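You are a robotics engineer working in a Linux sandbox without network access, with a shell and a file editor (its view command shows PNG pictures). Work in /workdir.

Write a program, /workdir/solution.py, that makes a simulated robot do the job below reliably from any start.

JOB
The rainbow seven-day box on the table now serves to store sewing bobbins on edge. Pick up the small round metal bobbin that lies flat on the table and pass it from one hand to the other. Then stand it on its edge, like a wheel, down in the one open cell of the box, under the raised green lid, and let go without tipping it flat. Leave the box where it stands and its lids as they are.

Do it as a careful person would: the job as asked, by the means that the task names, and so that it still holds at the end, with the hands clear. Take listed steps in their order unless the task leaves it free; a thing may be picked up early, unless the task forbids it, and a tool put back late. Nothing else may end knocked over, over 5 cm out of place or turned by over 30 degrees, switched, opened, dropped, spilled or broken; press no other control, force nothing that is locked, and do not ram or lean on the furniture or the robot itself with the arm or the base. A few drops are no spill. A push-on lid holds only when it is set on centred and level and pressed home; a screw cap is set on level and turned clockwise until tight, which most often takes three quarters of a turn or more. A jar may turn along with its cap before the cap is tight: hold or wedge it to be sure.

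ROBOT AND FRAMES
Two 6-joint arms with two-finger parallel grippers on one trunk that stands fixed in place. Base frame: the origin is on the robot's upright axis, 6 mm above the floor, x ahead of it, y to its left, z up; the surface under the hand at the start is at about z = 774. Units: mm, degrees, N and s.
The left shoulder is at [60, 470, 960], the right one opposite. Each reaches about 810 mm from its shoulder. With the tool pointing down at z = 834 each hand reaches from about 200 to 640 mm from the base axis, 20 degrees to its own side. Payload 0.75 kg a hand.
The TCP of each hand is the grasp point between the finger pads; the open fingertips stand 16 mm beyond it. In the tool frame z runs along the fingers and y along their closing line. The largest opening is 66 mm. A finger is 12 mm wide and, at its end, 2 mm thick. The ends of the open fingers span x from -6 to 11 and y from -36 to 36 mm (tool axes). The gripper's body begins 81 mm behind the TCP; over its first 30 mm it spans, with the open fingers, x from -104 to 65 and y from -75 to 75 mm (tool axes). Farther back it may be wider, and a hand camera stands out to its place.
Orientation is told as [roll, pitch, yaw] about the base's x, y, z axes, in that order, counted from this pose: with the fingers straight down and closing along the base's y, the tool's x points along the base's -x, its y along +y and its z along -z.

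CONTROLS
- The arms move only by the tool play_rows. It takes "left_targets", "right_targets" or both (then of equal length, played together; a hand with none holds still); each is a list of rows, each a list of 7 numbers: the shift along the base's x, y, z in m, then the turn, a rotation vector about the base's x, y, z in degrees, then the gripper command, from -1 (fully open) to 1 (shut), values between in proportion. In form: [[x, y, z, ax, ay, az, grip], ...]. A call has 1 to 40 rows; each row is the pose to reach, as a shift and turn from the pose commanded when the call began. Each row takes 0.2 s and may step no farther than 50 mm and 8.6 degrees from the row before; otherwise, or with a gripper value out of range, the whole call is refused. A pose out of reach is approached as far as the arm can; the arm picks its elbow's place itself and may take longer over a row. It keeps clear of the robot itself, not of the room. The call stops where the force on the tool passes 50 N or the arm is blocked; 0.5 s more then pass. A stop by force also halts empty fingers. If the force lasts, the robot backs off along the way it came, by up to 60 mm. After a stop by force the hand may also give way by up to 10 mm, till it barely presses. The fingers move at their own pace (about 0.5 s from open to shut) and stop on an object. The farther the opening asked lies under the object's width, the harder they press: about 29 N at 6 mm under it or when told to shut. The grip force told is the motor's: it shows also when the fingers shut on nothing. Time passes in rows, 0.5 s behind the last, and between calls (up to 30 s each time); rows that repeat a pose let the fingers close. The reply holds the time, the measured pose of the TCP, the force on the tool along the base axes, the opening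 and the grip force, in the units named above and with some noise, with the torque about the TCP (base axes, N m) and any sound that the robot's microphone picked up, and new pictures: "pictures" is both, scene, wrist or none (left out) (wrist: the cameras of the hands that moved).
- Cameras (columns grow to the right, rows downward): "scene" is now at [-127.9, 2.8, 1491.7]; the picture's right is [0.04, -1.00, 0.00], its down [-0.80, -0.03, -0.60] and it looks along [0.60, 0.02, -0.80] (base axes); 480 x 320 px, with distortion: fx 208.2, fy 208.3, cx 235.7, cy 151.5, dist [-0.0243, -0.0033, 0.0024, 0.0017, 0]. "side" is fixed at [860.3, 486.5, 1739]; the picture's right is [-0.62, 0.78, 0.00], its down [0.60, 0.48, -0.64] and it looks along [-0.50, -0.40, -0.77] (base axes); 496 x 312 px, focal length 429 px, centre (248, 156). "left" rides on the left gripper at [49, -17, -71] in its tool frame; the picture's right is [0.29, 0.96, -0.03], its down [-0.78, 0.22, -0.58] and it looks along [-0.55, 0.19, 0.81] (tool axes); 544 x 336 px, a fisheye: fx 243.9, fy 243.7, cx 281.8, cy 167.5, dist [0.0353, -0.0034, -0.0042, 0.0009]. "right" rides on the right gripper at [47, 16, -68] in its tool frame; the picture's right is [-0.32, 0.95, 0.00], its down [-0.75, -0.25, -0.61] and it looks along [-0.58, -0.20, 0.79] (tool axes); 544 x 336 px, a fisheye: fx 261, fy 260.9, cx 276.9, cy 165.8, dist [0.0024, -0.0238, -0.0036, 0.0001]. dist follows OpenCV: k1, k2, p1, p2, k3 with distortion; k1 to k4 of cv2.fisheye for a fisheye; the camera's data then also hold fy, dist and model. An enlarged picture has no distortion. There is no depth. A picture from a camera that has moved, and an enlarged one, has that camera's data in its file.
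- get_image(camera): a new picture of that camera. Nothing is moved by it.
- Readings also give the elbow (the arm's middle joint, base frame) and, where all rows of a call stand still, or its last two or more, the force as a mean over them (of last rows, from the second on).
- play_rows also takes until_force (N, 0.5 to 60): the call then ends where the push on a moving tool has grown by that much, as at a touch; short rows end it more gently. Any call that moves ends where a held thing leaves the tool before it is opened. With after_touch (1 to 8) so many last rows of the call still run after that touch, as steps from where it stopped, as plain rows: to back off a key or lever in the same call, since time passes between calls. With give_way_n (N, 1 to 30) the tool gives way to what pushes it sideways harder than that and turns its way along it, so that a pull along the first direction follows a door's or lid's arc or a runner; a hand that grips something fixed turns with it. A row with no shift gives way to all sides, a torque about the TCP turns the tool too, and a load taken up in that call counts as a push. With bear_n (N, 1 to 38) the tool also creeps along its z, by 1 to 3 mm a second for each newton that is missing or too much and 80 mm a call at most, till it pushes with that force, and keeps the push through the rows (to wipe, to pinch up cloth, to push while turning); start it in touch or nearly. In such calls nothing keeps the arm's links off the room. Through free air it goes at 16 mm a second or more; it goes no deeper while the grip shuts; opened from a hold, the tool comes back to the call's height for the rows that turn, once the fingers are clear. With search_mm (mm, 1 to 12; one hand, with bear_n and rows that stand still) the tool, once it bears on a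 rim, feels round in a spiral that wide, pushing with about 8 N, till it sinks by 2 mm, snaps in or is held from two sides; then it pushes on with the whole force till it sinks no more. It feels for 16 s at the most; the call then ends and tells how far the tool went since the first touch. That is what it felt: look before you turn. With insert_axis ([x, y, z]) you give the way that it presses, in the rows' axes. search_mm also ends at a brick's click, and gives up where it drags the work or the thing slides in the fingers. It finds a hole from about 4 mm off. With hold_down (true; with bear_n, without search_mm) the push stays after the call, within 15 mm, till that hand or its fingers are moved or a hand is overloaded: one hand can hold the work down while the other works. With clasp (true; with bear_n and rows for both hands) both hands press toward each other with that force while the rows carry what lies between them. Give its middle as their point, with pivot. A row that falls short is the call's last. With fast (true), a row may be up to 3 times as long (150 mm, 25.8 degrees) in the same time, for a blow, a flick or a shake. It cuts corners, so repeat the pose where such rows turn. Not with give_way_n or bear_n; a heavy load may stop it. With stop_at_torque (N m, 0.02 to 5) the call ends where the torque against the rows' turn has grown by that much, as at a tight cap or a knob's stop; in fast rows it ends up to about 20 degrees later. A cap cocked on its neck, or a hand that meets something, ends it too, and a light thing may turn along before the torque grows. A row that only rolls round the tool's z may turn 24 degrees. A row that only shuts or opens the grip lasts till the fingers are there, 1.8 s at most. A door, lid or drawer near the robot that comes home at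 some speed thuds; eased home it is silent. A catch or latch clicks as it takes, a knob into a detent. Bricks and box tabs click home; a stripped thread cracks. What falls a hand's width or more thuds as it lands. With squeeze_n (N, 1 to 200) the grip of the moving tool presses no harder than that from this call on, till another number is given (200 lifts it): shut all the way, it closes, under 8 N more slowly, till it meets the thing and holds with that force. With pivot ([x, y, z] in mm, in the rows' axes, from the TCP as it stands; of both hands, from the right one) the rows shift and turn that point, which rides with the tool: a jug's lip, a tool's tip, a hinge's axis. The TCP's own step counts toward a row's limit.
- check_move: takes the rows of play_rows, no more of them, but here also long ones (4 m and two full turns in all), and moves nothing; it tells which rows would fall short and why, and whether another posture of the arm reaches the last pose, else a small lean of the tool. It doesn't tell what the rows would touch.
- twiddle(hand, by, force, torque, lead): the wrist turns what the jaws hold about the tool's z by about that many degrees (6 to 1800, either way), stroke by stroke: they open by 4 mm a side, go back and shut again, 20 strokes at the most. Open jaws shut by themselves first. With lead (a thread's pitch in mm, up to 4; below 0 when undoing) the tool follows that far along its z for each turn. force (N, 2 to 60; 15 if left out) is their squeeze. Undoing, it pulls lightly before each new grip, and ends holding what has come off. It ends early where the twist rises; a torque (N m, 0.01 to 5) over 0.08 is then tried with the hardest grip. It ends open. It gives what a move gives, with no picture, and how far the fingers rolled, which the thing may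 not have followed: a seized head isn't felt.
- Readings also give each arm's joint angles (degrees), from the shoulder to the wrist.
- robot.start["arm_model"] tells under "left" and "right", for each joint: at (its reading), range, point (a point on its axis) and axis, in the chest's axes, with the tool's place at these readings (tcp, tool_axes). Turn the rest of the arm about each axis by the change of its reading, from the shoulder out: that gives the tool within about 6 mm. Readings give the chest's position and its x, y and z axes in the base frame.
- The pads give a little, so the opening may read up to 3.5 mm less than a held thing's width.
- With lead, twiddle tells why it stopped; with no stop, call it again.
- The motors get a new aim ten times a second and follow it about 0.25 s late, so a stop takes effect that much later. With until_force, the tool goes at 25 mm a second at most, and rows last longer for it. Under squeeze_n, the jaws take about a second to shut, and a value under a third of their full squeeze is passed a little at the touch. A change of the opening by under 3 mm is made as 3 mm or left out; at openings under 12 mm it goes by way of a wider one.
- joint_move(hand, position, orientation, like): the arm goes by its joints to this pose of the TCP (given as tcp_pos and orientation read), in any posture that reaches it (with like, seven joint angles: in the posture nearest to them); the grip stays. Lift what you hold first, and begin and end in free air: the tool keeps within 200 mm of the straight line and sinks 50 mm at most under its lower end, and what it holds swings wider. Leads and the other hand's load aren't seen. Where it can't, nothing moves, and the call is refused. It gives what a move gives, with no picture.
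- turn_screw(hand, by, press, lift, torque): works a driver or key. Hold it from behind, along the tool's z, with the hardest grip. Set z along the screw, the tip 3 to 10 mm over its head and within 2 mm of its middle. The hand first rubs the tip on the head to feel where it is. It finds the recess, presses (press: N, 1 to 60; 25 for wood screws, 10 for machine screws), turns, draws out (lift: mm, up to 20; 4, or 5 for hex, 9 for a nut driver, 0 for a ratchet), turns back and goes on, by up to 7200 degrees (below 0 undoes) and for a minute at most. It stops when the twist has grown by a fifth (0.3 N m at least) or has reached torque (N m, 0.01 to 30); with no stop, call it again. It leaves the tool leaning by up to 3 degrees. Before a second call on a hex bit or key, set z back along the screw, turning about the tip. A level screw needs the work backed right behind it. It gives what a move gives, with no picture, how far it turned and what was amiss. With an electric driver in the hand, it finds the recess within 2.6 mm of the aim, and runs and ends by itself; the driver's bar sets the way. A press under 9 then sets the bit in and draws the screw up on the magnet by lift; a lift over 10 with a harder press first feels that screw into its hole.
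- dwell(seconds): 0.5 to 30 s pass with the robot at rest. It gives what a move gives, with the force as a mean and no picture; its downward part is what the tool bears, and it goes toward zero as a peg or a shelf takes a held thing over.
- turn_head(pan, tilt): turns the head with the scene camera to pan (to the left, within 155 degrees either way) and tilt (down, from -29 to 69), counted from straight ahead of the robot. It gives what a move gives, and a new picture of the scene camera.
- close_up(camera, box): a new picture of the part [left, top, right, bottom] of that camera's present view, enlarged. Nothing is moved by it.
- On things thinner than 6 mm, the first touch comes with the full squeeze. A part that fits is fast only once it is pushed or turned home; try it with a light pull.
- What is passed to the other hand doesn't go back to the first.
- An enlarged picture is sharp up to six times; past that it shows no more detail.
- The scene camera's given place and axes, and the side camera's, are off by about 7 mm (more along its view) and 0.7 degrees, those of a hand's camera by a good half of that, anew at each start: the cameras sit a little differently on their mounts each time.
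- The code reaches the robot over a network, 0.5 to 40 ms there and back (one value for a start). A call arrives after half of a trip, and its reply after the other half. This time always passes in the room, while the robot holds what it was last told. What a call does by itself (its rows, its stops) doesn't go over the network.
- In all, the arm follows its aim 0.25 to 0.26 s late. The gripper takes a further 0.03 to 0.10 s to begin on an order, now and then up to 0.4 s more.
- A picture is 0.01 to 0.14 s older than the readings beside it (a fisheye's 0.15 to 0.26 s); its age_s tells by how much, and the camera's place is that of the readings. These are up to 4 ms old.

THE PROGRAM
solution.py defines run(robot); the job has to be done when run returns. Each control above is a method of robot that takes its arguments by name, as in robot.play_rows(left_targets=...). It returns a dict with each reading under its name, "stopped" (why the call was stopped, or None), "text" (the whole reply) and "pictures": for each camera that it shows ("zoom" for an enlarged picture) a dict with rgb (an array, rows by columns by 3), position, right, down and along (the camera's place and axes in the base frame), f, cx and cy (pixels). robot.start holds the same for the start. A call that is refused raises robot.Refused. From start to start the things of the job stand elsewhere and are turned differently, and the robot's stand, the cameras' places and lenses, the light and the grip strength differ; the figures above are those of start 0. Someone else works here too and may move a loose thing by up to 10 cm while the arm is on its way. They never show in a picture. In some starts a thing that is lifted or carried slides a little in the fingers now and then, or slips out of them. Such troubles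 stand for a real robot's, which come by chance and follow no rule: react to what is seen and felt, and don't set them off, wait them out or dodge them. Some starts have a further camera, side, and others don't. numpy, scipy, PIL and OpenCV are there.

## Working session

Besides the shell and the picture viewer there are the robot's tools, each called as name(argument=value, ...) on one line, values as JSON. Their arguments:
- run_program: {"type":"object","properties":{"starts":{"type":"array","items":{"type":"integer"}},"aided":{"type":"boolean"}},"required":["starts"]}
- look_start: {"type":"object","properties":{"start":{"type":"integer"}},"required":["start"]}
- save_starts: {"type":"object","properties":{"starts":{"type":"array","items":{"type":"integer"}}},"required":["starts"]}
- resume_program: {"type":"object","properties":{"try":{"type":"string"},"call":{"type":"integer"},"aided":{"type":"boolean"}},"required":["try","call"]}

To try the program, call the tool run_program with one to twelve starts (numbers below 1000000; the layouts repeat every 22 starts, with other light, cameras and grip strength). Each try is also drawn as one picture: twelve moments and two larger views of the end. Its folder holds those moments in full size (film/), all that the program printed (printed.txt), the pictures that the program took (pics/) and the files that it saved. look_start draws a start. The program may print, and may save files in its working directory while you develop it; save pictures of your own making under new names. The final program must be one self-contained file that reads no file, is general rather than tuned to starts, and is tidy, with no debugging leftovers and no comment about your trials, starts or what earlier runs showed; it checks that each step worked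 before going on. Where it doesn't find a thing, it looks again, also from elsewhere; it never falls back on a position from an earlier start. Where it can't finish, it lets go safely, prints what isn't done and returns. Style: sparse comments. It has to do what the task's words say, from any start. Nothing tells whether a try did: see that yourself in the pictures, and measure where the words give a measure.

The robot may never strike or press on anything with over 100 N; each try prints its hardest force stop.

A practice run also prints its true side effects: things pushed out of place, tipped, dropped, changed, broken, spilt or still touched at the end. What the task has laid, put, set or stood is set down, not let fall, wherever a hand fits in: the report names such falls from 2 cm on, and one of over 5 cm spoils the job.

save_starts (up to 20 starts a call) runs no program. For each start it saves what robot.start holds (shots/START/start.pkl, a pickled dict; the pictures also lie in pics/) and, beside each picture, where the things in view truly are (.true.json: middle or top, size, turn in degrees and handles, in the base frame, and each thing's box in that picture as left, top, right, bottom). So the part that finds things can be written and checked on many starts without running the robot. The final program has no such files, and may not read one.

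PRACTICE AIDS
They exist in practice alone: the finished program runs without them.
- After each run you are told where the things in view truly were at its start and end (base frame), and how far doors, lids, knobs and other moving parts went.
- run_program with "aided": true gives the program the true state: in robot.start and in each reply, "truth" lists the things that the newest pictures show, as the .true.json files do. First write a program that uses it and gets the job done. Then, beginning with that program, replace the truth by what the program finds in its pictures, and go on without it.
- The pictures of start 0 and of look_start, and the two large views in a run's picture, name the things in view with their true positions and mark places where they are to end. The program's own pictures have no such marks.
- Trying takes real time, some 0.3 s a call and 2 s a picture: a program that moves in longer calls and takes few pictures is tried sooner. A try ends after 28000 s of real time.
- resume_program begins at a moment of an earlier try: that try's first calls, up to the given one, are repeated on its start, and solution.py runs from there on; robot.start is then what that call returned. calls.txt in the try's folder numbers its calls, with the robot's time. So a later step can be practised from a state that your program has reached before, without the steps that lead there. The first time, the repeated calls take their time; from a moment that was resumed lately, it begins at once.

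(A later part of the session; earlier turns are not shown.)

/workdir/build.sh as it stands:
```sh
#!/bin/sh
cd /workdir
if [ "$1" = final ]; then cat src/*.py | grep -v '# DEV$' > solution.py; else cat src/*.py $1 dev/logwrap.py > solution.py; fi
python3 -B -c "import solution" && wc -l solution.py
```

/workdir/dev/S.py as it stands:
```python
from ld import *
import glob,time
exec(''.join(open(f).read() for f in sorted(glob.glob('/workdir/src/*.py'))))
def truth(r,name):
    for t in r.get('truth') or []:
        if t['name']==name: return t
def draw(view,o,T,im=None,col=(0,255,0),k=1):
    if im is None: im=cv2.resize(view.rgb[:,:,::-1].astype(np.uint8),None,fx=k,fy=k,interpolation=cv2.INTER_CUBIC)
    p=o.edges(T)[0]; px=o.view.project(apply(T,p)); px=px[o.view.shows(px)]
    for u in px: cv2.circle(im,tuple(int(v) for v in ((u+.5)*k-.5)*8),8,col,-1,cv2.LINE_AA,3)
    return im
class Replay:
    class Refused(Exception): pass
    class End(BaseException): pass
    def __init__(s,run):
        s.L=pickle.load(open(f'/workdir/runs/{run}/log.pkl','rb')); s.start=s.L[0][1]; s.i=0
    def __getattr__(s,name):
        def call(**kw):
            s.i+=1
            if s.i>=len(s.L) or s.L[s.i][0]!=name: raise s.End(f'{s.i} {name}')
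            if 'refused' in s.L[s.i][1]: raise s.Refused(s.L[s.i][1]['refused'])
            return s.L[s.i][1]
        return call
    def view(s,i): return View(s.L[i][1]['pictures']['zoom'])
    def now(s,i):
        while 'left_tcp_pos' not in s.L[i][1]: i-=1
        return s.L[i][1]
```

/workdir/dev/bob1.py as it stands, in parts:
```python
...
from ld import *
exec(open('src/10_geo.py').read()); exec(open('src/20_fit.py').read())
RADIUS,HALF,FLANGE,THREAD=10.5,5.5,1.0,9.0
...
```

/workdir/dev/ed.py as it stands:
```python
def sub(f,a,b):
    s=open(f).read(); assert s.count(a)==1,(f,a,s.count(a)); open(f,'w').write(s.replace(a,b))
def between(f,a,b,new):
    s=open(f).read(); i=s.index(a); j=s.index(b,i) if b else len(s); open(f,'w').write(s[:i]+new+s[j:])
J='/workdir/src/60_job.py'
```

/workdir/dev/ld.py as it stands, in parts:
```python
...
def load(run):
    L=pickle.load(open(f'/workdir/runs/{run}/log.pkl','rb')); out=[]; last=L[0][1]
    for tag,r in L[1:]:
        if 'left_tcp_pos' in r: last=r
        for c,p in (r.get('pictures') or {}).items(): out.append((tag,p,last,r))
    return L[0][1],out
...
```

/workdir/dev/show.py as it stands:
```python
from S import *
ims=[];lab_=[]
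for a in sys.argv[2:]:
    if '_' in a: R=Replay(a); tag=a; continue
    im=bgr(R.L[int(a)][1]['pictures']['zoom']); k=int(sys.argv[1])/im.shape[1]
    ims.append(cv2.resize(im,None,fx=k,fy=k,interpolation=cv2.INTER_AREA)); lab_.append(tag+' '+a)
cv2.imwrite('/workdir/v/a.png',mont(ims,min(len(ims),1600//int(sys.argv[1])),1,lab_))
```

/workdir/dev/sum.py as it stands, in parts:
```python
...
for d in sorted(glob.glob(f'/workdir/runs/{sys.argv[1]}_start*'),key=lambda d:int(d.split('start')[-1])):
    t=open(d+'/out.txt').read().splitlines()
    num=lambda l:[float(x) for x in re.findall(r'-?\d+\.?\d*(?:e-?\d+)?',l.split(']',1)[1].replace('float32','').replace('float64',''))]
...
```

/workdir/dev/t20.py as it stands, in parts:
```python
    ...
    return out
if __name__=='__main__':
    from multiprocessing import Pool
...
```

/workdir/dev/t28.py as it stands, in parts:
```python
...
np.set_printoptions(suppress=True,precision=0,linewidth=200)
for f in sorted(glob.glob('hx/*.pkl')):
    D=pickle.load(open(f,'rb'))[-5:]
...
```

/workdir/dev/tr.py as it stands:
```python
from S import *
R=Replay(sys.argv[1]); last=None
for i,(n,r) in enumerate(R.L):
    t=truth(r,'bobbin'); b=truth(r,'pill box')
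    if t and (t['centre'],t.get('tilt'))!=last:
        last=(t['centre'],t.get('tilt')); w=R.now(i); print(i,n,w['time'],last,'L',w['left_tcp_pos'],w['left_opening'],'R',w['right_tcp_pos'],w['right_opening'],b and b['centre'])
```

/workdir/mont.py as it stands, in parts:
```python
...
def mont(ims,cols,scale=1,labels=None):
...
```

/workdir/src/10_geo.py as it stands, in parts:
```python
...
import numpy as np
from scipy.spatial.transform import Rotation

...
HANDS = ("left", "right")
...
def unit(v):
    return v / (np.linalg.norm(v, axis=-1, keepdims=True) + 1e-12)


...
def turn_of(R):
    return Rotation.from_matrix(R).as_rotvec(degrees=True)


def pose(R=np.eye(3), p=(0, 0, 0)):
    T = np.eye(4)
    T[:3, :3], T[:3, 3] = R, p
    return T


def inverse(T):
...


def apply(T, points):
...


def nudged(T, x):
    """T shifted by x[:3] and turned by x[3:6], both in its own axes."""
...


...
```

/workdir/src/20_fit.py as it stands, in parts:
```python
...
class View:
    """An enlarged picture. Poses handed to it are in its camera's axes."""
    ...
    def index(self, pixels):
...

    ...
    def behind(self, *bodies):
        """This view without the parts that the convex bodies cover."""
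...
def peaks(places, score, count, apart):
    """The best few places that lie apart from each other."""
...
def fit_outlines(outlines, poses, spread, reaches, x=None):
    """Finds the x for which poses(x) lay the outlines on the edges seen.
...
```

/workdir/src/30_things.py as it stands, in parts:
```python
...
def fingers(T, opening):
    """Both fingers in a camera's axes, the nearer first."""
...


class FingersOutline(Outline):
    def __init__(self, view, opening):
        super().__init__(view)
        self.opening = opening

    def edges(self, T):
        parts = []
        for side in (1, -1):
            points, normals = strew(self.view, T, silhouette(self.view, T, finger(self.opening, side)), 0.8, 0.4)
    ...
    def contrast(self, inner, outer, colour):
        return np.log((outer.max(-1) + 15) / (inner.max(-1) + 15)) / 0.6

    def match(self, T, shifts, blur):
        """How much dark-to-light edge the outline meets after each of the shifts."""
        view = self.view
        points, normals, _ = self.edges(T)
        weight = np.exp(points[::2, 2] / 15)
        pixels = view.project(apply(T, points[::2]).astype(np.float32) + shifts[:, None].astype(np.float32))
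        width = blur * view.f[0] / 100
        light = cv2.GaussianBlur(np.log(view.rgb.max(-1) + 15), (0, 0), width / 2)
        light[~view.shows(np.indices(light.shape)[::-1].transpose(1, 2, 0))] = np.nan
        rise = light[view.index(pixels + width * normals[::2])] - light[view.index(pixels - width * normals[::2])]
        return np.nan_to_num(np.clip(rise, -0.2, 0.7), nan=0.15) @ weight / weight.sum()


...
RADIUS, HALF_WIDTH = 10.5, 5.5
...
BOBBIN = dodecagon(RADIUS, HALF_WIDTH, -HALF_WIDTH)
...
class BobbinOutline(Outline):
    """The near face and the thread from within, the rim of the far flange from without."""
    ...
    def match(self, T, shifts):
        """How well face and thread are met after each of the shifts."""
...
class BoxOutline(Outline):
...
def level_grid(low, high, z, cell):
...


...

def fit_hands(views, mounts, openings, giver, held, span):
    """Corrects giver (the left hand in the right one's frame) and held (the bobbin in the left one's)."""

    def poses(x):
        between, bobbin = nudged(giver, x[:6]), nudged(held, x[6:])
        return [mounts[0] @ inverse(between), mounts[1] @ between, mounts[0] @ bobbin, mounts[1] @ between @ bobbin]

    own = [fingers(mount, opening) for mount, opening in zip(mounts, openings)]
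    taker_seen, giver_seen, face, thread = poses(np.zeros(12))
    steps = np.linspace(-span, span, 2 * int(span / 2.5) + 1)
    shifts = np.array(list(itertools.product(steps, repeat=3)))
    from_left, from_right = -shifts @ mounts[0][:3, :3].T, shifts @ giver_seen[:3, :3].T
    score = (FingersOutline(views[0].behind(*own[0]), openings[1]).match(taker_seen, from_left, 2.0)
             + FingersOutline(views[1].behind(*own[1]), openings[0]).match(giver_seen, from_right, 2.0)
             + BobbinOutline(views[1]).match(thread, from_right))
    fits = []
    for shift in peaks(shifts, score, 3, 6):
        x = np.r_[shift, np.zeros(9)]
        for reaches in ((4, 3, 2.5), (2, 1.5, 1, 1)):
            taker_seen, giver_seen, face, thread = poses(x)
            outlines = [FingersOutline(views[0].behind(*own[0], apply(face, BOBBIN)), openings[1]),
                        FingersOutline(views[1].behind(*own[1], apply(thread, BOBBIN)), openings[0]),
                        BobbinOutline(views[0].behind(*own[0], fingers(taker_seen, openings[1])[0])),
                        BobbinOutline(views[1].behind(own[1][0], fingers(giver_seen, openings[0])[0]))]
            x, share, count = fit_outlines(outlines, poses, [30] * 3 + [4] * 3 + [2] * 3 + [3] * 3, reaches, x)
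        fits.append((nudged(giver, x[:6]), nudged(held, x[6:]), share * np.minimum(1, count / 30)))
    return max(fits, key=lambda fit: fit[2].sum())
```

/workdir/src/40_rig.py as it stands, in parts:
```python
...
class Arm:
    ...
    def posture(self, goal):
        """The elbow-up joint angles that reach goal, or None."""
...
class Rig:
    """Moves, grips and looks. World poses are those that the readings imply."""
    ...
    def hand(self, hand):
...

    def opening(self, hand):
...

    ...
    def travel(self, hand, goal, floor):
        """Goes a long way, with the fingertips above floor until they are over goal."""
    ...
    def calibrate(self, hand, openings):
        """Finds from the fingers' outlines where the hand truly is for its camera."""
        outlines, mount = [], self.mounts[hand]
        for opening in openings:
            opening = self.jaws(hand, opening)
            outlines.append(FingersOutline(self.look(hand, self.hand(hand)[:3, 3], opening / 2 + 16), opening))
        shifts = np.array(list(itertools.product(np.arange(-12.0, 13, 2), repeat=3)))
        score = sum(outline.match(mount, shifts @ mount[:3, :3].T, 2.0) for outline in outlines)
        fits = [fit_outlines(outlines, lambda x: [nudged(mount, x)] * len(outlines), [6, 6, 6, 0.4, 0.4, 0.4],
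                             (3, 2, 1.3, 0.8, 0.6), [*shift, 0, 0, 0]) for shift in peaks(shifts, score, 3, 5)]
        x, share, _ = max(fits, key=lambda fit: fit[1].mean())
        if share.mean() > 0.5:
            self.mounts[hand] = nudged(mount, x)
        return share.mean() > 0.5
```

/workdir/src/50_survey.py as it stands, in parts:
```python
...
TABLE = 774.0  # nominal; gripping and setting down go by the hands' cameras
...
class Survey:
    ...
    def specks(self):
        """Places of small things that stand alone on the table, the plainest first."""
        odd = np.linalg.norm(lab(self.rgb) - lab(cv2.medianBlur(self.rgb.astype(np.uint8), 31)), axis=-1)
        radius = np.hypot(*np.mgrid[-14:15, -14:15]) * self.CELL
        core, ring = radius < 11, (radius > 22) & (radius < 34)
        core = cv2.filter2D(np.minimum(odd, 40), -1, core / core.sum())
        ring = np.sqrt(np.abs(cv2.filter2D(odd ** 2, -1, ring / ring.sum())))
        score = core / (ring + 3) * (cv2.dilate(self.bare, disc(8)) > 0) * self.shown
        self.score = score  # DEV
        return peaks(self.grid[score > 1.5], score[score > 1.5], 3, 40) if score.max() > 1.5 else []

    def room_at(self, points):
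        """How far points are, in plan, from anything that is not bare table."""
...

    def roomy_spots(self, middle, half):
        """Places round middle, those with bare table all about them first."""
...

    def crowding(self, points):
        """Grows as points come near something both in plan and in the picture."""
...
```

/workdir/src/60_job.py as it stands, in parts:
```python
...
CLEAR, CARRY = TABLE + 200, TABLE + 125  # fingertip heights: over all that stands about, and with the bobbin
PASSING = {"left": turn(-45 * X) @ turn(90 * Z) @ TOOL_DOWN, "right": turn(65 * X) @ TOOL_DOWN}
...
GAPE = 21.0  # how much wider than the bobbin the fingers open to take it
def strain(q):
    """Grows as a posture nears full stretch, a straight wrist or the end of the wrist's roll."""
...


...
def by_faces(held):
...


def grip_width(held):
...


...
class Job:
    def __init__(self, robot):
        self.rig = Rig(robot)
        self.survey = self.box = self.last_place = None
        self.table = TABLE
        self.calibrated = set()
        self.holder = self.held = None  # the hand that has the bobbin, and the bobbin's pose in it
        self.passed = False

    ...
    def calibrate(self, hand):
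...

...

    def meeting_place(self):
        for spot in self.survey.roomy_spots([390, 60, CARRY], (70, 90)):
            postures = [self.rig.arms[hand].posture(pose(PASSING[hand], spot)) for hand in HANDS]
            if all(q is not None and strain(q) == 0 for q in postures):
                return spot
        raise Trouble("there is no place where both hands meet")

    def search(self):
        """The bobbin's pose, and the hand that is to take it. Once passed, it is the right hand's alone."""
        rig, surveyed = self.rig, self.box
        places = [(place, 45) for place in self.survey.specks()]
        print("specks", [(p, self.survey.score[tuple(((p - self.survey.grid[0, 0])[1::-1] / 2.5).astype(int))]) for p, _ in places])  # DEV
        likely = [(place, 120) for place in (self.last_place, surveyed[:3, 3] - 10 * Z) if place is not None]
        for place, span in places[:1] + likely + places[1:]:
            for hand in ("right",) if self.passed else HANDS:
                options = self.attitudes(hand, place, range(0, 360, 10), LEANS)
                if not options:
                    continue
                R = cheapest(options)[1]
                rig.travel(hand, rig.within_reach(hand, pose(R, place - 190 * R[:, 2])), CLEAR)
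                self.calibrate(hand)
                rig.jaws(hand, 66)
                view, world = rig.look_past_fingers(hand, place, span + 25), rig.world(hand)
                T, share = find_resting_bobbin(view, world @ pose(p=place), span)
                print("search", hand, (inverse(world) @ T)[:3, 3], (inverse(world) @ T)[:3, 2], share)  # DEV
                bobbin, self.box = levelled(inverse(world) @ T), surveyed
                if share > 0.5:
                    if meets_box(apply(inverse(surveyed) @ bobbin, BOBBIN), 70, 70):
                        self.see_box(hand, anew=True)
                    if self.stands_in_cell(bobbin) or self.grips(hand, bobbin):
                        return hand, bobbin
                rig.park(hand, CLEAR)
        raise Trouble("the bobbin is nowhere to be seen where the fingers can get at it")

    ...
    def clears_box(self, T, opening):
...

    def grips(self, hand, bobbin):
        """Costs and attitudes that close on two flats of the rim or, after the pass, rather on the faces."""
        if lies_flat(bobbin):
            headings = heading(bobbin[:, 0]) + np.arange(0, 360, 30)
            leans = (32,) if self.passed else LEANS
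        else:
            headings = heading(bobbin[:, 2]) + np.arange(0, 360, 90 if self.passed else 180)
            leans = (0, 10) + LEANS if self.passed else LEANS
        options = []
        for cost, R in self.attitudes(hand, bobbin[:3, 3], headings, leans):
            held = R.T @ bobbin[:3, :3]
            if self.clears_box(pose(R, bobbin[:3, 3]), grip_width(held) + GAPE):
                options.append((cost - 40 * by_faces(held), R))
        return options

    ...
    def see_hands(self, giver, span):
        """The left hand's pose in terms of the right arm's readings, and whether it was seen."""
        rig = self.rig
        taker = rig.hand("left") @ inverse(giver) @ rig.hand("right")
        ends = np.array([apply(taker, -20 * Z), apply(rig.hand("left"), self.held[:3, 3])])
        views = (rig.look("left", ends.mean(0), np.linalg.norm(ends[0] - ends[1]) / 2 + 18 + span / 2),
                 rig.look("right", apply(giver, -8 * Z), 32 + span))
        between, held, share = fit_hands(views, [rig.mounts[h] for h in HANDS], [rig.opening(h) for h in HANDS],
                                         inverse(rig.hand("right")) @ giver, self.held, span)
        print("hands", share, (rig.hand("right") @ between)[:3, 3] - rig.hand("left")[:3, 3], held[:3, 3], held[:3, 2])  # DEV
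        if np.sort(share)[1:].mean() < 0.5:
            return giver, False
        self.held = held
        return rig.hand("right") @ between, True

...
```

```bash
cd /workdir && python3 - <<'E'
exec(open('dev/ed.py').read())
T='src/30_things.py'
sub(T,'''def fit_hands(views, mounts, openings, giver, held, span):
    """Corrects giver (the left hand in the right one's frame) and held (the bobbin in the left one's)."""
''','''def fit_hands(views, mounts, openings, read, giver, held, span):
    """Corrects giver (the left hand in the right one's frame) and held (the bobbin in the left one's).

    The giver's attitude is kept near read, the one that the readings tell.
    """
    start, giver = np.r_[0, 0, 0, turn_of(read.T @ giver[:3, :3]), np.zeros(6)], pose(read, giver[:3, 3])
''')
sub(T,'poses(np.zeros(12))','poses(start)')
sub(T,'''    from_left, from_right = -shifts @ mounts[0][:3, :3].T, shifts @ giver_seen[:3, :3].T''','''    from_left, from_right = -shifts @ (taker_seen[:3, :3] @ read).T, shifts @ (mounts[1][:3, :3] @ read).T''')
sub(T,'x = np.r_[shift, np.zeros(9)]','x = np.r_[shift, start[3:]]')
sub(T,'[30] * 3 + [4] * 3','[30] * 3 + [PRIOR] * 3')
sub(J,'''        between, held, share = fit_hands(views, [rig.mounts[h] for h in HANDS], [rig.opening(h) for h in HANDS],
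                                         inverse(rig.hand("right")) @ giver, self.held, span)''','''        read, between = (inverse(rig.hand("right")) @ T for T in (rig.hand("left"), giver))
        between, held, share = fit_hands(views, [rig.mounts[h] for h in HANDS], [rig.opening(h) for h in HANDS],
                                         read[:3, :3], between, self.held, span)''')
E
cd dev && cat > t29.py <<'E'
import S
from S import *
np.set_printoptions(suppress=True,precision=0,linewidth=200)
exec(sys.argv[1],S.__dict__)
def chain(D):
    g=h=None
    for k,d in enumerate(D):
        if d['span']>20 or g is None: g,h=d['giver'],d['held']
        else: g=g@inverse(D[k-1]['L'])@d['L']
        views=[View(p) for p in d['pics']]; iR=inverse(d['R'])
        b,h,sh=S.fit_hands(views,d['mounts'],d['ops'],(iR@d['L'])[:3,:3],iR@g,h,d['span']); g=d['R']@b
        yield d,views,b,g,h,sh
def one(f):
    D=pickle.load(open(f,'rb')); D=D[max(k for k,d in enumerate(D) if d['span']>20):]; C=list(chain(D)); ref=(C[-2][3]@C[-2][4])[:3,3]
    return f[3:-4].replace('start',''),[(np.linalg.norm(turn_of(g[:3,:3]@C[-2][3][:3,:3].T)),np.linalg.norm((g@h)[:3,3]-ref),*sh) for d,v,b,g,h,sh in C],turn_of(C[-2][3][:3,:3]@D[-2]['L'][:3,:3].T),np.linalg.norm(ref-(D[-2]['after']@D[-2]['held2'])[:3,3]),(C[-1][2]@C[-1][4])[1,3]
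if __name__=='__main__':
    from multiprocessing import Pool
    with Pool(2) as p: res=p.map(one,sorted(glob.glob('hx/*.pkl')))
    good=[r for r in res if r[0] not in('013_18','014_40')]
    A=np.array([r[1][:3]+r[1][-2:] for r in good]); np.set_printoptions(precision=2)
    print('rot dev',A[:,:,0].mean(0),A[:,:,0].max(0),'\npos dev',A[:,:,1].mean(0),A[:,:,1].max(0),'\nshare',A[:,:,2:].mean((0,1)),'vs old %.2f %.2f'%(np.mean([r[3] for r in good]),np.max([r[3] for r in good])),'y rms %.2f'%np.sqrt(np.mean([r[4]**2 for r in good])))
    for r in res:
        if r[0] in('013_18','014_40','013_7'): print(r[0],r[2].round(),*['%.0f/%.1f[%.1f %.1f %.1f %.1f]'%a for a in r[1]])
E
for p in 4 0.6 0.3; do echo PRIOR $p; python3 t29.py "PRIOR=$p"; done
```

```text
PRIOR 4
rot dev [1.6  1.3  1.03 0.   1.28] [5.15 6.71 3.04 0.   3.72] 
pos dev [3.95 2.15 0.95 0.   0.76] [21.15 17.43  2.18  0.    1.98] 
share [0.85 0.83 0.91 0.86] vs old 0.12 0.89 y rms 0.52
013_18 [-0.  3. -5.] 15/6.2[0.2 0.8 0.8 0.8] 16/5.8[0.7 0.5 0.9 0.7] 0/1.2[0.9 0.7 0.8 0.9] 0/0.0[0.9 0.8 1.0 1.0] 0/3.1[0.9 0.8 0.8 0.5]
013_7 [-2. -1.  0.] 4/21.2[0.2 0.5 0.9 0.7] 7/17.4[0.3 0.7 0.8 0.8] 1/0.6[0.6 0.9 0.8 0.9] 1/0.2[0.9 0.9 1.0 0.9] 0/0.0[0.9 0.9 1.0 0.9] 1/1.3[0.9 0.9 1.0 0.9]
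014_40 [-1.  3. -5.] 14/7.0[0.3 0.7 0.9 0.7] 17/6.4[0.6 0.5 0.9 0.5] 1/1.4[0.7 0.5 0.8 0.7] 0/0.0[0.8 0.4 0.9 0.9] 6/1.0[0.8 0.3 0.8 0.6]
PRIOR 0.6
rot dev [1.49 1.31 0.76 0.   0.97] [4.21 3.99 2.27 0.   2.43] 
pos dev [4.63 1.86 0.91 0.   0.89] [22.38  8.89  1.61  0.    1.85] 
share [0.8  0.81 0.89 0.85] vs old 0.66 3.10 y rms 0.51
013_18 [ 1.  1. -3.] 2/18.2[0.2 0.3 0.8 0.9] 1/13.8[0.3 0.3 0.9 0.9] 1/2.2[0.6 0.7 0.9 0.9] 0/0.0[0.9 0.8 0.9 1.0] 2/4.1[0.8 0.5 0.8 0.5]
013_7 [-1. -1.  0.] 2/22.4[0.2 0.5 0.8 0.7] 1/1.5[0.4 0.8 0.7 0.9] 0/0.6[0.9 0.9 0.8 0.9] 1/0.1[0.9 0.9 0.9 0.9] 0/0.0[0.9 0.9 0.9 0.9] 0/1.1[0.9 0.9 1.0 0.9]
014_40 [ 0.  1. -2.] 2/14.3[0.2 0.2 0.7 0.8] 2/12.3[0.3 0.5 0.9 0.8] 3/14.1[0.3 0.3 0.9 1.0] 0/0.0[0.7 0.4 0.9 1.0] 1/2.2[0.6 0.4 0.8 0.5]
PRIOR 0.3
rot dev [0.82 0.82 0.65 0.   0.56] [1.82 2.   1.53 0.   1.42] 
pos dev [5.14 3.01 1.36 0.   1.11] [19.1  12.58  6.25  0.    2.69] 
share [0.67 0.68 0.88 0.84] vs old 0.95 3.39 y rms 0.57
013_18 [ 0.  0. -1.] 0/14.0[0.2 0.3 0.7 0.9] 1/16.2[0.3 0.3 0.9 0.8] 0/1.8[0.5 0.3 0.9 0.9] 0/0.0[0.7 0.6 0.9 0.9] 0/4.1[0.6 0.5 0.6 0.5]
013_7 [-1. -1.  0.] 0/4.0[0.6 0.6 0.7 0.5] 0/0.8[0.9 0.8 0.8 1.0] 0/0.5[0.9 0.9 0.9 0.9] 0/0.2[0.9 0.9 0.9 0.9] 0/0.0[0.9 0.9 1.0 0.9] 0/1.0[0.9 0.9 1.0 0.9]
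014_40 [-0.  0. -0.] 0/15.8[0.2 0.2 0.9 0.7] 0/8.6[0.1 0.3 0.7 0.9] 1/15.6[0.2 0.3 0.9 1.0] 0/0.0[0.5 0.3 0.9 0.9] 1/3.3[0.6 0.3 0.9 0.7]
```

```bash
cd /workdir/dev && cat > t30.py <<'E'
from t29 import *
ims=[];lb=[]
for a in sys.argv[2:]:
    r,k=a.split(':'); D=pickle.load(open(f'hx/{r}.pkl','rb'))[:int(k)+1]; d,views,b,g,h,sh=list(chain(D))[-1]; m=d['mounts']
    for v,To,Tb,op in ((views[0],m[0]@inverse(b),m[0]@h,d['ops'][1]),(views[1],m[1]@b,m[1]@b@h,d['ops'][0])):
        im=draw(v,S.FingersOutline(v,op),To); ims.append(cv2.resize(draw(v,S.BobbinOutline(v),Tb,im,(255,255,0)),(500,500))); lb.append(a)
cv2.imwrite('/workdir/v/a.png',mont(ims[::2]+ims[1::2],len(ims)//2,1,lb[::2]*2))
E
python3 t30.py PRIOR=1 013_start18:0 013_start7:0 014_start40:0
```

```text
(no output)
```

View /workdir/v/a.png

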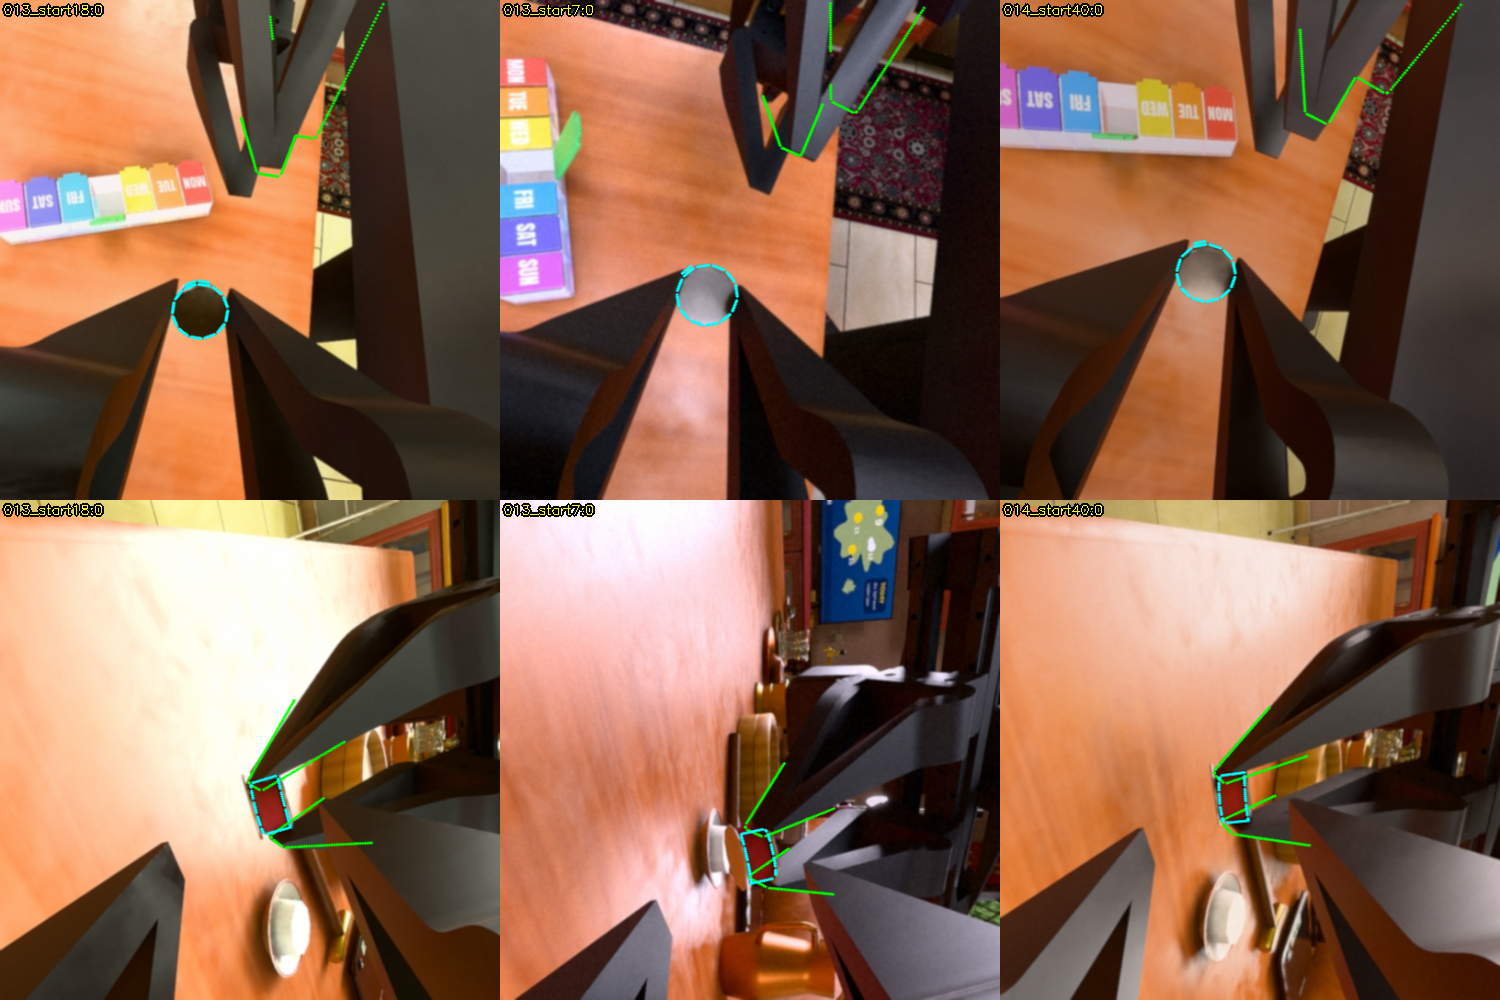

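```bash
cd /workdir && python3 - <<'E'
exec(open('dev/ed.py').read())
T='src/30_things.py'
sub('src/10_geo.py','from scipy.spatial','from scipy.ndimage import maximum_filter\nfrom scipy.optimize import least_squares\nfrom scipy.spatial')
between(T,'def fit_hands(',None,'''def fit_hands(views, mounts, openings, read, giver, held, span):
    """Corrects giver (the left hand in the right one's frame) and held (the bobbin in the left one's).

    The giver's attitude is kept near read, the one that the readings tell.
    """
    start, giver = np.r_[0, 0, 0, turn_of(read.T @ giver[:3, :3]), np.zeros(6)], pose(read, giver[:3, 3])
    spread = np.repeat([30, PRIOR, 2, 3], 3)
    own = [fingers(mount, opening) for mount, opening in zip(mounts, openings)]

    def poses(x):
        between, bobbin = nudged(giver, x[:6]), nudged(held, x[6:])
        return [mounts[0] @ inverse(between), mounts[1] @ between, mounts[0] @ bobbin, mounts[1] @ between @ bobbin]

    def off_sights(x, sights):
        return np.concatenate([300 * (unit(T[:3, 3]) - sight) for T, sight in zip(poses(x), sights)]
                              + [(x - start) / spread])

    taker_seen, giver_seen, face, thread = poses(start)
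    steps = np.linspace(-span, span, 2 * int(span / 2.5) + 1)
    shifts = np.array(list(itertools.product(steps, repeat=3)))
    from_left, from_right = -shifts @ taker_seen[:3, :3].T, shifts @ mounts[1][:3, :3].T
    places = [taker_seen[:3, 3] + from_left, giver_seen[:3, 3] + from_right]
    scores = [FingersOutline(views[0].behind(*own[0]), openings[1]).match(taker_seen, from_left, 2.0),
              FingersOutline(views[1].behind(*own[1]), openings[0]).match(giver_seen, from_right, 2.0)
              + BobbinOutline(views[1]).match(thread, from_right)]
    # An error of attitude makes the two cameras disagree a little, so each gets some slack.
    both = sum(maximum_filter(score.reshape((len(steps),) * 3), 3).ravel() + score / 10 for score in scores)
    fits = []
    for shift in peaks(shifts, both, 4, 8):
        near = np.linalg.norm(shifts - shift, axis=1) < 6
        sights = [unit(place[near][score[near].argmax()]) for place, score in zip(places, scores)]
        x = least_squares(off_sights, start, args=(sights,), max_nfev=10).x
        for reaches in ((4, 3, 2.5), (2, 1.5, 1, 1)):
            taker_seen, giver_seen, face, thread = poses(x)
            outlines = [FingersOutline(views[0].behind(*own[0], apply(face, BOBBIN)), openings[1]),
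                        FingersOutline(views[1].behind(*own[1], apply(thread, BOBBIN)), openings[0]),
                        BobbinOutline(views[0].behind(*own[0], fingers(taker_seen, openings[1])[0])),
                        BobbinOutline(views[1].behind(own[1][0], fingers(giver_seen, openings[0])[0]))]
            x, share, count = fit_outlines(outlines, poses, spread, reaches, x)
        fits.append((nudged(giver, x[:6]), nudged(held, x[6:]), share * np.minimum(1, count / 30)))
    return max(fits, key=lambda fit: fit[2].sum())
''')
sub(T,'least_squares(off_sights, start, args=(sights,), max_nfev=10).x','least_squares(off_sights, start, args=(sights,), method="lm").x')
E
cd dev; for p in 2 1; do echo PRIOR $p; python3 t29.py "PRIOR=$p"; done
cd ..; python3 - <<'E'
exec(open('dev/ed.py').read())
T='src/30_things.py'
sub(T,'class FingersOutline(Outline):','''def vividness(rgb):
    """Low on the fingers, which are dark or, where they gleam, grey."""
    return np.log(2 * rgb.max(-1) - rgb.min(-1) + 20)


class FingersOutline(Outline):''')
sub(T,'np.log((outer.max(-1) + 15) / (inner.max(-1) + 15)) / 0.6','(vividness(outer) - vividness(inner)) / 0.6')
sub(T,'np.log(view.rgb.max(-1) + 15)','vividness(view.rgb)')
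E
cd dev; for p in 1; do echo vivid PRIOR $p; time python3 t29.py "PRIOR=$p"; done
```

```text
PRIOR 2
rot dev [1.6 0.9 0.8 0.  1.1] [8.72 2.28 2.25 0.   3.95] 
pos dev [3.15 1.35 0.89 0.   0.71] [12.58  3.08  1.99  0.    1.89] 
share [0.86 0.83 0.91 0.86] vs old 0.26 1.08 y rms 0.54
013_18 [-0.  3. -5.] 1/4.2[0.9 0.8 0.7 0.8] 1/3.3[0.9 0.7 0.8 0.7] 1/1.8[0.9 0.7 0.8 0.8] 0/0.0[0.9 0.8 1.0 0.9] 0/3.3[0.9 0.7 0.8 0.5]
013_7 [-2. -1.  0.] 2/3.8[0.5 0.2 0.6 0.7] 1/0.7[0.9 0.8 0.9 0.9] 0/0.3[0.9 0.9 0.9 0.9] 1/0.2[0.9 0.9 1.0 0.9] 0/0.0[0.9 0.9 1.0 0.9] 1/0.6[0.9 0.9 0.9 0.9]
014_40 [ 0.  2. -5.] 1/4.2[0.8 0.7 0.8 0.8] 1/3.2[0.8 0.7 0.7 0.9] 1/0.9[0.7 0.5 0.7 0.8] 0/0.0[0.8 0.4 0.9 0.9] 4/1.0[0.8 0.3 0.8 0.7]
PRIOR 1
rot dev [1.69 1.32 1.08 0.   0.91] [8.35 4.91 3.2  0.   3.09] 
pos dev [3.83 2.27 1.01 0.   0.75] [21.28 18.16  2.29  0.    2.16] 
share [0.85 0.83 0.9  0.87] vs old 0.45 1.85 y rms 0.50
013_18 [ 0.  2. -5.] 1/3.2[0.9 0.8 0.7 0.8] 1/2.4[0.9 0.7 0.9 0.7] 1/1.7[0.9 0.7 0.8 0.8] 0/0.0[0.9 0.8 0.9 0.9] 3/2.9[0.9 0.7 0.9 0.8]
013_7 [-2. -1.  0.] 5/21.3[0.2 0.4 0.8 0.8] 5/18.2[0.3 0.7 0.7 0.9] 0/0.5[0.9 0.9 0.8 0.9] 1/0.1[0.9 0.9 1.0 0.9] 0/0.0[0.9 0.9 1.0 0.9] 1/0.5[0.9 0.9 0.9 0.9]
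014_40 [-1.  3. -5.] 2/4.6[0.8 0.7 0.8 0.8] 1/3.5[0.8 0.7 0.7 0.7] 1/1.8[0.7 0.5 0.7 0.7] 0/0.0[0.8 0.4 0.9 0.9] 5/1.1[0.8 0.3 0.8 0.6]
vivid PRIOR 1
rot dev [1.63 1.11 0.88 0.   0.76] [8.29 2.92 2.55 0.   3.1 ] 
pos dev [3.39 1.55 1.07 0.   0.87] [11.08  3.1   2.45  0.    2.12] 
share [0.86 0.84 0.9  0.87] vs old 0.50 1.84 y rms 0.55
013_18 [ 0.  2. -5.] 1/3.2[0.9 0.8 0.7 0.8] 1/2.5[0.9 0.8 0.8 0.7] 1/1.7[0.9 0.8 0.8 0.8] 0/0.0[0.9 0.9 0.9 0.9] 3/2.9[0.9 0.7 0.9 0.8]
013_7 [-1. -1.  0.] 1/3.9[0.6 0.7 0.8 0.5] 0/0.7[0.9 0.9 1.0 0.9] 0/0.4[0.9 0.9 0.9 0.9] 1/0.2[0.9 0.9 1.0 0.9] 0/0.0[0.9 0.9 1.0 0.9] 0/0.5[0.9 0.9 0.9 0.9]
014_40 [ 1.  1. -5.] 2/4.3[0.9 0.8 0.7 0.8] 2/3.3[0.8 0.7 0.8 0.9] 2/1.0[0.8 0.6 0.7 0.7] 0/0.0[0.9 0.6 0.9 0.9] 1/1.9[0.8 0.5 0.9 0.6]
real	0m26.624s
user	0m49.685s
sys	0m1.075s
```

```bash
cd /workdir && grep -n "PRIOR\|vividness" src/*.py && sed -n '/def see_hands/,/def check_face_grip/p' src/60_job.py && cd dev && cat >> t29.py <<'E'
    for r in res:
        for k,a in enumerate(r[1]):
            if a[0]>4 or a[1]>6 or a[2]<.6 or max(a[3],a[5])<.65: print('  weak',r[0],k,'%.0f/%.1f[%.2f %.2f %.2f %.2f]'%a)
E
for p in 1.5 2.5; do echo vivid PRIOR $p; python3 t29.py "PRIOR=$p" | grep -v '^01'; done
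```

```text
src/30_things.py:21:def vividness(rgb):
src/30_things.py:42:        return (vividness(outer) - vividness(inner)) / 0.6
src/30_things.py:51:        light = cv2.GaussianBlur(vividness(view.rgb), (0, 0), width / 2)
src/30_things.py:296:    spread = np.repeat([30, PRIOR, 2, 3], 3)
    def see_hands(self, giver, span):
        """The left hand's pose in terms of the right arm's readings, and whether it was seen."""
        rig = self.rig
        taker = rig.hand("left") @ inverse(giver) @ rig.hand("right")
        ends = np.array([apply(taker, -20 * Z), apply(rig.hand("left"), self.held[:3, 3])])
        views = (rig.look("left", ends.mean(0), np.linalg.norm(ends[0] - ends[1]) / 2 + 18 + span / 2),
                 rig.look("right", apply(giver, -8 * Z), 32 + span))
        read, between = (inverse(rig.hand("right")) @ T for T in (rig.hand("left"), giver))
        between, held, share = fit_hands(views, [rig.mounts[h] for h in HANDS], [rig.opening(h) for h in HANDS],
                                         read[:3, :3], between, self.held, span)
        print("hands", share, (rig.hand("right") @ between)[:3, 3] - rig.hand("left")[:3, 3], held[:3, 3], held[:3, 2])  # DEV
        if np.sort(share)[1:].mean() < 0.5:
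            return giver, False
        self.held = held
        return rig.hand("right") @ between, True

    def pass_over(self):
        rig = self.rig
        rig.travel("left", pose(PASSING["left"], self.meeting_place()), CARRY)
        self.check_rim_grip()
        giver = rig.hand("left")
        if abs((giver @ self.held)[:3, 2] @ PASSING["right"][:, 1]) < np.cos(np.radians(28)):
            raise Trouble("the bobbin has swung round in the left hand")
        rig.jaws("right", 2 * HALF_WIDTH + GAPE)
        goal = taking_pose(giver, self.held)
        rig.travel("right", goal @ pose(p=-90 * Z), CLEAR)
        for back, span in ((55, 35), (26, 8), (12, 5)) + ((0, 5),) * 6:
            rig.settle("right", goal @ pose(p=-back * Z))
            self.check_width()
            giver, seen = self.see_hands(giver, span)
            if not seen:
                raise Trouble("the hands do not see each other")
            better = taking_pose(giver, self.held)
            goal = better if back > 20 else pose(goal[:3, :3], better[:3, 3])
            off = (inverse(goal) @ rig.hand("right"))[:3, 3]
            print(" off", off, np.round(rig.angles("right")))  # DEV
            if (np.abs(off) < [1.8, 2.0, 1.5]).all():
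                break
        if (np.abs(off) > [3.5, 4.0, 3.0]).any():
            raise Trouble("the right fingers do not settle round the bobbin")
        error = giver @ inverse(rig.hand("left"))
        rig.jaws("right", 0)
        if not self.has_width("right", 2 * HALF_WIDTH):
            raise Trouble("the right hand has not got the bobbin by its faces")
        giver, _ = self.see_hands(error @ rig.hand("left"), 5)
        taken = inverse(rig.hand("right")) @ giver @ self.held
        print("taken", rig.opening("right"), taken[:3, 3], taken[:3, 2])  # DEV
        if rig.jaws("left", 50) < 2 * RADIUS + 10:
            raise Trouble("the left hand has not let go")
        self.holder, self.held = "right", taken
        self.check_width()
        self.passed = True
        rig.move("left", rig.hand("left") @ pose(p=[-8, 0, -25]), rig.hand("left") @ pose(p=[-10, 0, -80]))
        self.check_face_grip()

    def check_face_grip(self):
vivid PRIOR 1.5
rot dev [1.49 0.99 0.76 0.   0.77] [8.18 2.67 2.19 0.   3.62] 
pos dev [3.17 1.53 1.03 0.   0.73] [11.74  3.13  2.03  0.    1.9 ] 
share [0.87 0.85 0.9  0.86] vs old 0.36 1.27 y rms 0.57
  weak 011_48 0 1/3.9[0.00 0.86 0.93 0.90]
  weak 011_52 0 2/6.4[0.71 0.86 0.77 0.64]
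  weak 013_16 0 0/1.2[0.60 0.86 0.77 0.96]
  weak 014_41 1 1/3.0[0.60 0.74 0.98 0.71]
  weak 014_44 0 8/11.7[0.00 0.74 0.60 0.97]
  weak 014_51 0 1/1.5[0.55 0.92 0.88 0.72]
vivid PRIOR 2.5
rot dev [1.35 1.07 0.78 0.   0.81] [3.62 2.86 2.37 0.   3.37] 
pos dev [3.15 1.5  1.01 0.   0.74] [7.14 3.16 2.07 0.   1.94] 
share [0.87 0.85 0.91 0.87] vs old 0.37 1.34 y rms 0.59
  weak 011_48 0 2/7.0[0.00 0.83 0.93 0.95]
  weak 011_52 0 2/6.5[0.71 0.86 0.77 0.76]
  weak 013_16 0 0/1.2[0.60 0.86 0.77 0.95]
  weak 014_40 4 2/1.5[0.84 0.46 0.90 0.65]
  weak 014_41 0 1/6.1[0.79 0.64 0.92 0.89]
  weak 014_44 0 4/7.1[0.00 0.88 0.67 0.96]
  weak 014_51 0 1/1.5[0.55 0.92 0.88 0.72]
```

```bash
cd /workdir && python3 - <<'E'
exec(open('dev/ed.py').read())
sub('src/30_things.py','[30, PRIOR, 2, 3]','[30.0, 2.0, 2.0, 3.0]')
sub(J,'''        if np.sort(share)[1:].mean() < 0.5:
''','''        if max(share[1], share[3]) < 0.5 or share[0] < 0.45 and span < 20:
''')
sub(J,'((55, 35), (26, 8), (12, 5))','((55, 45), (28, 15), (12, 8))')
sub(J,'''        rig.travel("left", pose(PASSING["left"], self.meeting_place()), CARRY)
''','''        self.meetings.append(self.meeting_place(self.meetings[-3:]))
        rig.travel("left", pose(PASSING["left"], self.meetings[-1]), CARRY)
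''')
sub(J,'''        self.calibrated = set()
''','''        self.calibrated, self.meetings = set(), []
''')
sub(J,'''    def meeting_place(self):
        for spot in self.survey.roomy_spots([390, 60, CARRY], (70, 90)):
            postures = [self.rig.arms[hand].posture(pose(PASSING[hand], spot)) for hand in HANDS]
            if all(q is not None and strain(q) == 0 for q in postures):
                return spot
''','''    def meeting_place(self, tried=()):
        for spot in self.survey.roomy_spots([390, 60, CARRY], (70, 90)):
            postures = (self.rig.arms[hand].posture(pose(PASSING[hand], spot)) for hand in HANDS)
            new = all(np.linalg.norm(spot - other) > 45 for other in tried)
            if new and all(q is not None and strain(q) == 0 for q in postures):
                return spot
''')
E
cd dev && cat > t31.py <<'E'
import S
from S import *
np.set_printoptions(suppress=True,precision=2,linewidth=200)
new=S.vividness
def one(d):
    R=Replay(d.split('/')[-1]); out=[]
    idx=[int(l[1:l.index(']')]) for l in open(d+'/out.txt') if 'calibrated' in l]
    for i in idx:
        hand=R.L[i][1]['kw']['camera']; r=[]
        for f in (lambda rgb:np.log(rgb.max(-1)+15),new):
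            S.vividness=f; rig=Rig(R); R.i=i-4; sh=[]
            fo=S.fit_outlines
            def spy(*a): o=fo(*a); sh.append(o[1].mean()); return o
            S.fit_outlines=spy; m0=rig.mounts[hand]; rig.calibrate(hand,(12,48)); S.fit_outlines=fo
            r.append(np.r_[(inverse(m0)@rig.mounts[hand])[:3,3],max(sh)])
        out.append(r)
    return out
from multiprocessing import Pool
with Pool(2) as p: A=np.array(sum(p.map(one,sorted(glob.glob('/workdir/runs/01[1-4]_*'))),[]))
d=A[:,1,:3]-A[:,0,:3]; print(len(A),'diff mean',d.mean(0),'std',d.std(0),'max',abs(d).max(0),'share old',A[:,0,3].mean().round(2),np.sort(A[:,0,3])[:4],'new',A[:,1,3].mean().round(2),np.sort(A[:,1,3])[:4],'range',abs(A[:,1,:3]).max(0),A[:,1,:3].std(0))
E
python3 t31.py
```

```text
50 diff mean [ 0.01 -0.   -0.05] std [0.02 0.01 0.04] max [0.06 0.04 0.12] share old 0.85 [0.75 0.76 0.77 0.77] new 0.84 [0.76 0.76 0.78 0.78] range [ 9.99  6.42 12.73] [3.44 2.45 3.96]
```

```bash
cd /workdir && grep -E "specks|search|bobbin \[" runs/013_start20/out.txt | tail -8 | cut -c1-150; cd dev; python3 tr.py 013_start20 | awk '$1>=62 && $1<=104' | cut -c1-120; python3 show.py 450 013_start20 $(grep search ../runs/013_start20/out.txt | tail -3 | sed 's/\].*//; s/\[//')
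```

```text
[77] specks [(array([857.5, 395. , 779.5]), np.float32(5.490103)), (array([330. , -35. , 779.5]), np.float32(3.1453907)), (array([450. , 490. , 779.5]
[81] search right [499.77 -34.95 804.64] [ 0.72 -0.66 -0.21] 0.42390126308505394
[88] search right [500.53 -31.92 799.38] [ 0.73 -0.64 -0.24] 0.41149726189349295
[95] search right [333.31 -30.96 790.58] [-0.03  1.    0.04] 0.9238434620127236
[99] bobbin [334.29 -28.46 786.63] 0.82 off [  1.71   1.72 -82.76] [  59.   36.   69.    0.   74. -123.]
[101] bobbin [340.81 -30.5  798.32] 0.86 off [  5.01  -2.14 -14.08] [  58.   41.   72.    0.   67. -123.]
[103] bobbin [340.93 -29.27 796.74] 0.94 off [ 0.01  2.73 -2.07] [  58.   42.   73.    0.   64. -124.]
[105] bobbin [340.84 -29.4  796.24] 0.92 off [-0.29 -0.77 -1.57] [  58.   43.   72.   -0.   65. -124.]
64 play_rows 88.6 ([348.0, -13.0, 890.0], 85) L [264.7, 422.6, 1012.7] 49.7 R [355.9, -20.4, 909.3] 10.1 [463.0, -114.0,
65 play_rows 90.7 ([338.0, -22.0, 805.0], 93) L [264.7, 422.6, 1012.7] 49.7 R [343.7, -29.3, 822.9] 10.1 [463.0, -114.0,
66 play_rows 91.8 ([340.0, -27.0, 798.0], 61) L [264.7, 422.6, 1012.6] 49.7 R [343.2, -30.5, 820.6] 24.1 [463.0, -114.0,
67 play_rows 93.3 ([338.0, -21.0, 796.0], 90) L [264.7, 422.6, 1012.6] 49.7 R [343.6, -29.2, 849.2] 24.1 [463.0, -114.0,
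```

View /workdir/v/a.png

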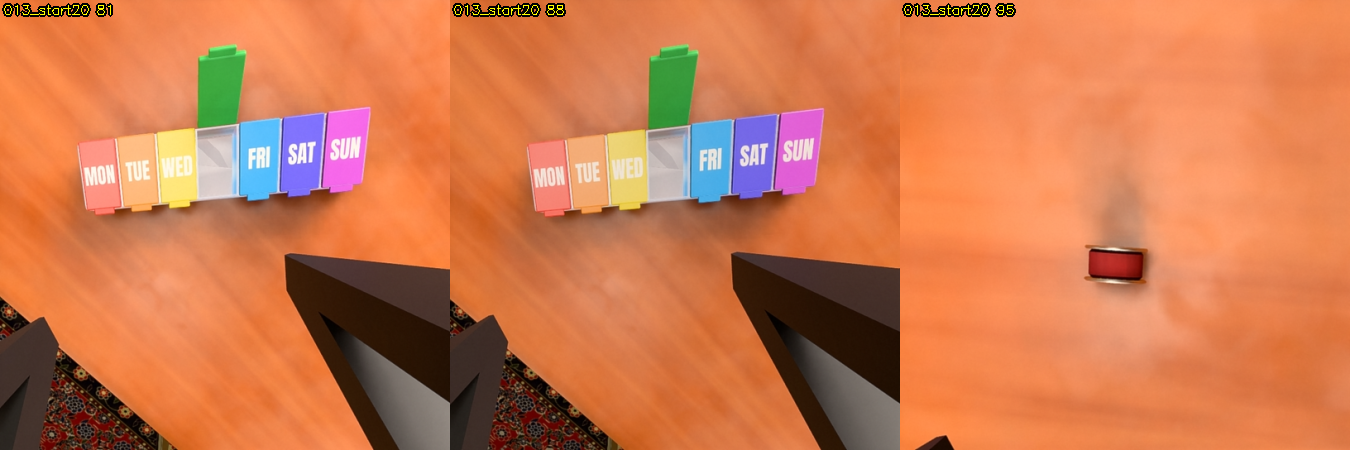

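```bash
cd /workdir && python3 - <<'E'
exec(open('dev/ed.py').read())
sub('src/40_rig.py','np.arange(-12.0, 13, 2)','np.arange(-16.0, 17, 2)')
sub('src/50_survey.py','''> 0) * self.shown
''','''> 0) * self.shown * (self.grid[..., 0] < 720)
''')
between(J,'    def search(self):','''            for hand in ("right",) if self.passed''','''    def places_to_search(self):
        """Places and how far round them to look, the likeliest first; the last ones sweep the bare table."""
        specks = self.survey.specks()
        print("specks", [(p, self.survey.score[tuple(((p - self.survey.grid[0, 0])[1::-1] / 2.5).astype(int))]) for p in specks])  # DEV
        likely = specks[:1] if self.last_place is None else [self.last_place]
        if self.passed and np.linalg.norm(self.last_place - self.box[:3, 3]) > 60:
            likely.append(self.box[:3, 3] - 10 * Z)
        sweep = level_grid((350, -250), (521, 431), TABLE + HALF_WIDTH, 170.0).reshape(-1, 3)
        sweep = sorted(sweep[self.survey.room_at(sweep) > 20], key=lambda place: abs(place[1] - 130))
        return [(place, span) for places, span in ((specks[:1], 45), (likely, 120), (specks[1:], 45), (sweep, 120))
                for place in places]

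    def search(self):
        """The hand that is to take the bobbin, and its pose. Once passed, it is the right hand's alone."""
        rig, surveyed = self.rig, self.box
        for place, span in self.places_to_search():
''')
sub(J,'''                if share > 0.5:
                    if meets_box''','''                if share > 0.55:
                    if meets_box''')
sub(J,'''        held = R.T @ bobbin[:3, :3]
        seat =''','''        held, self.last_place = R.T @ bobbin[:3, :3], bobbin[:3, 3]
        seat =''')
sub(J,'''            held = R.T @ bobbin[:3, :3]
            if self.clears_box(pose(R, bobbin[:3, 3]), grip_width(held) + GAPE):
                options.append((cost - 40 * by_faces(held), R))
''','''            held, T = R.T @ bobbin[:3, :3], pose(R, bobbin[:3, 3])
            if self.clears_box(T, grip_width(held) + GAPE):
                cost += 10 * self.survey.crowding(apply(T, np.outer((-35, 35), Y)))
                options.append((cost - 40 * by_faces(held), R))
''')
E
./build.sh && rm -rf keep/src_v5 && cp -r src keep/src_v5
```

```text
1370 solution.py
```

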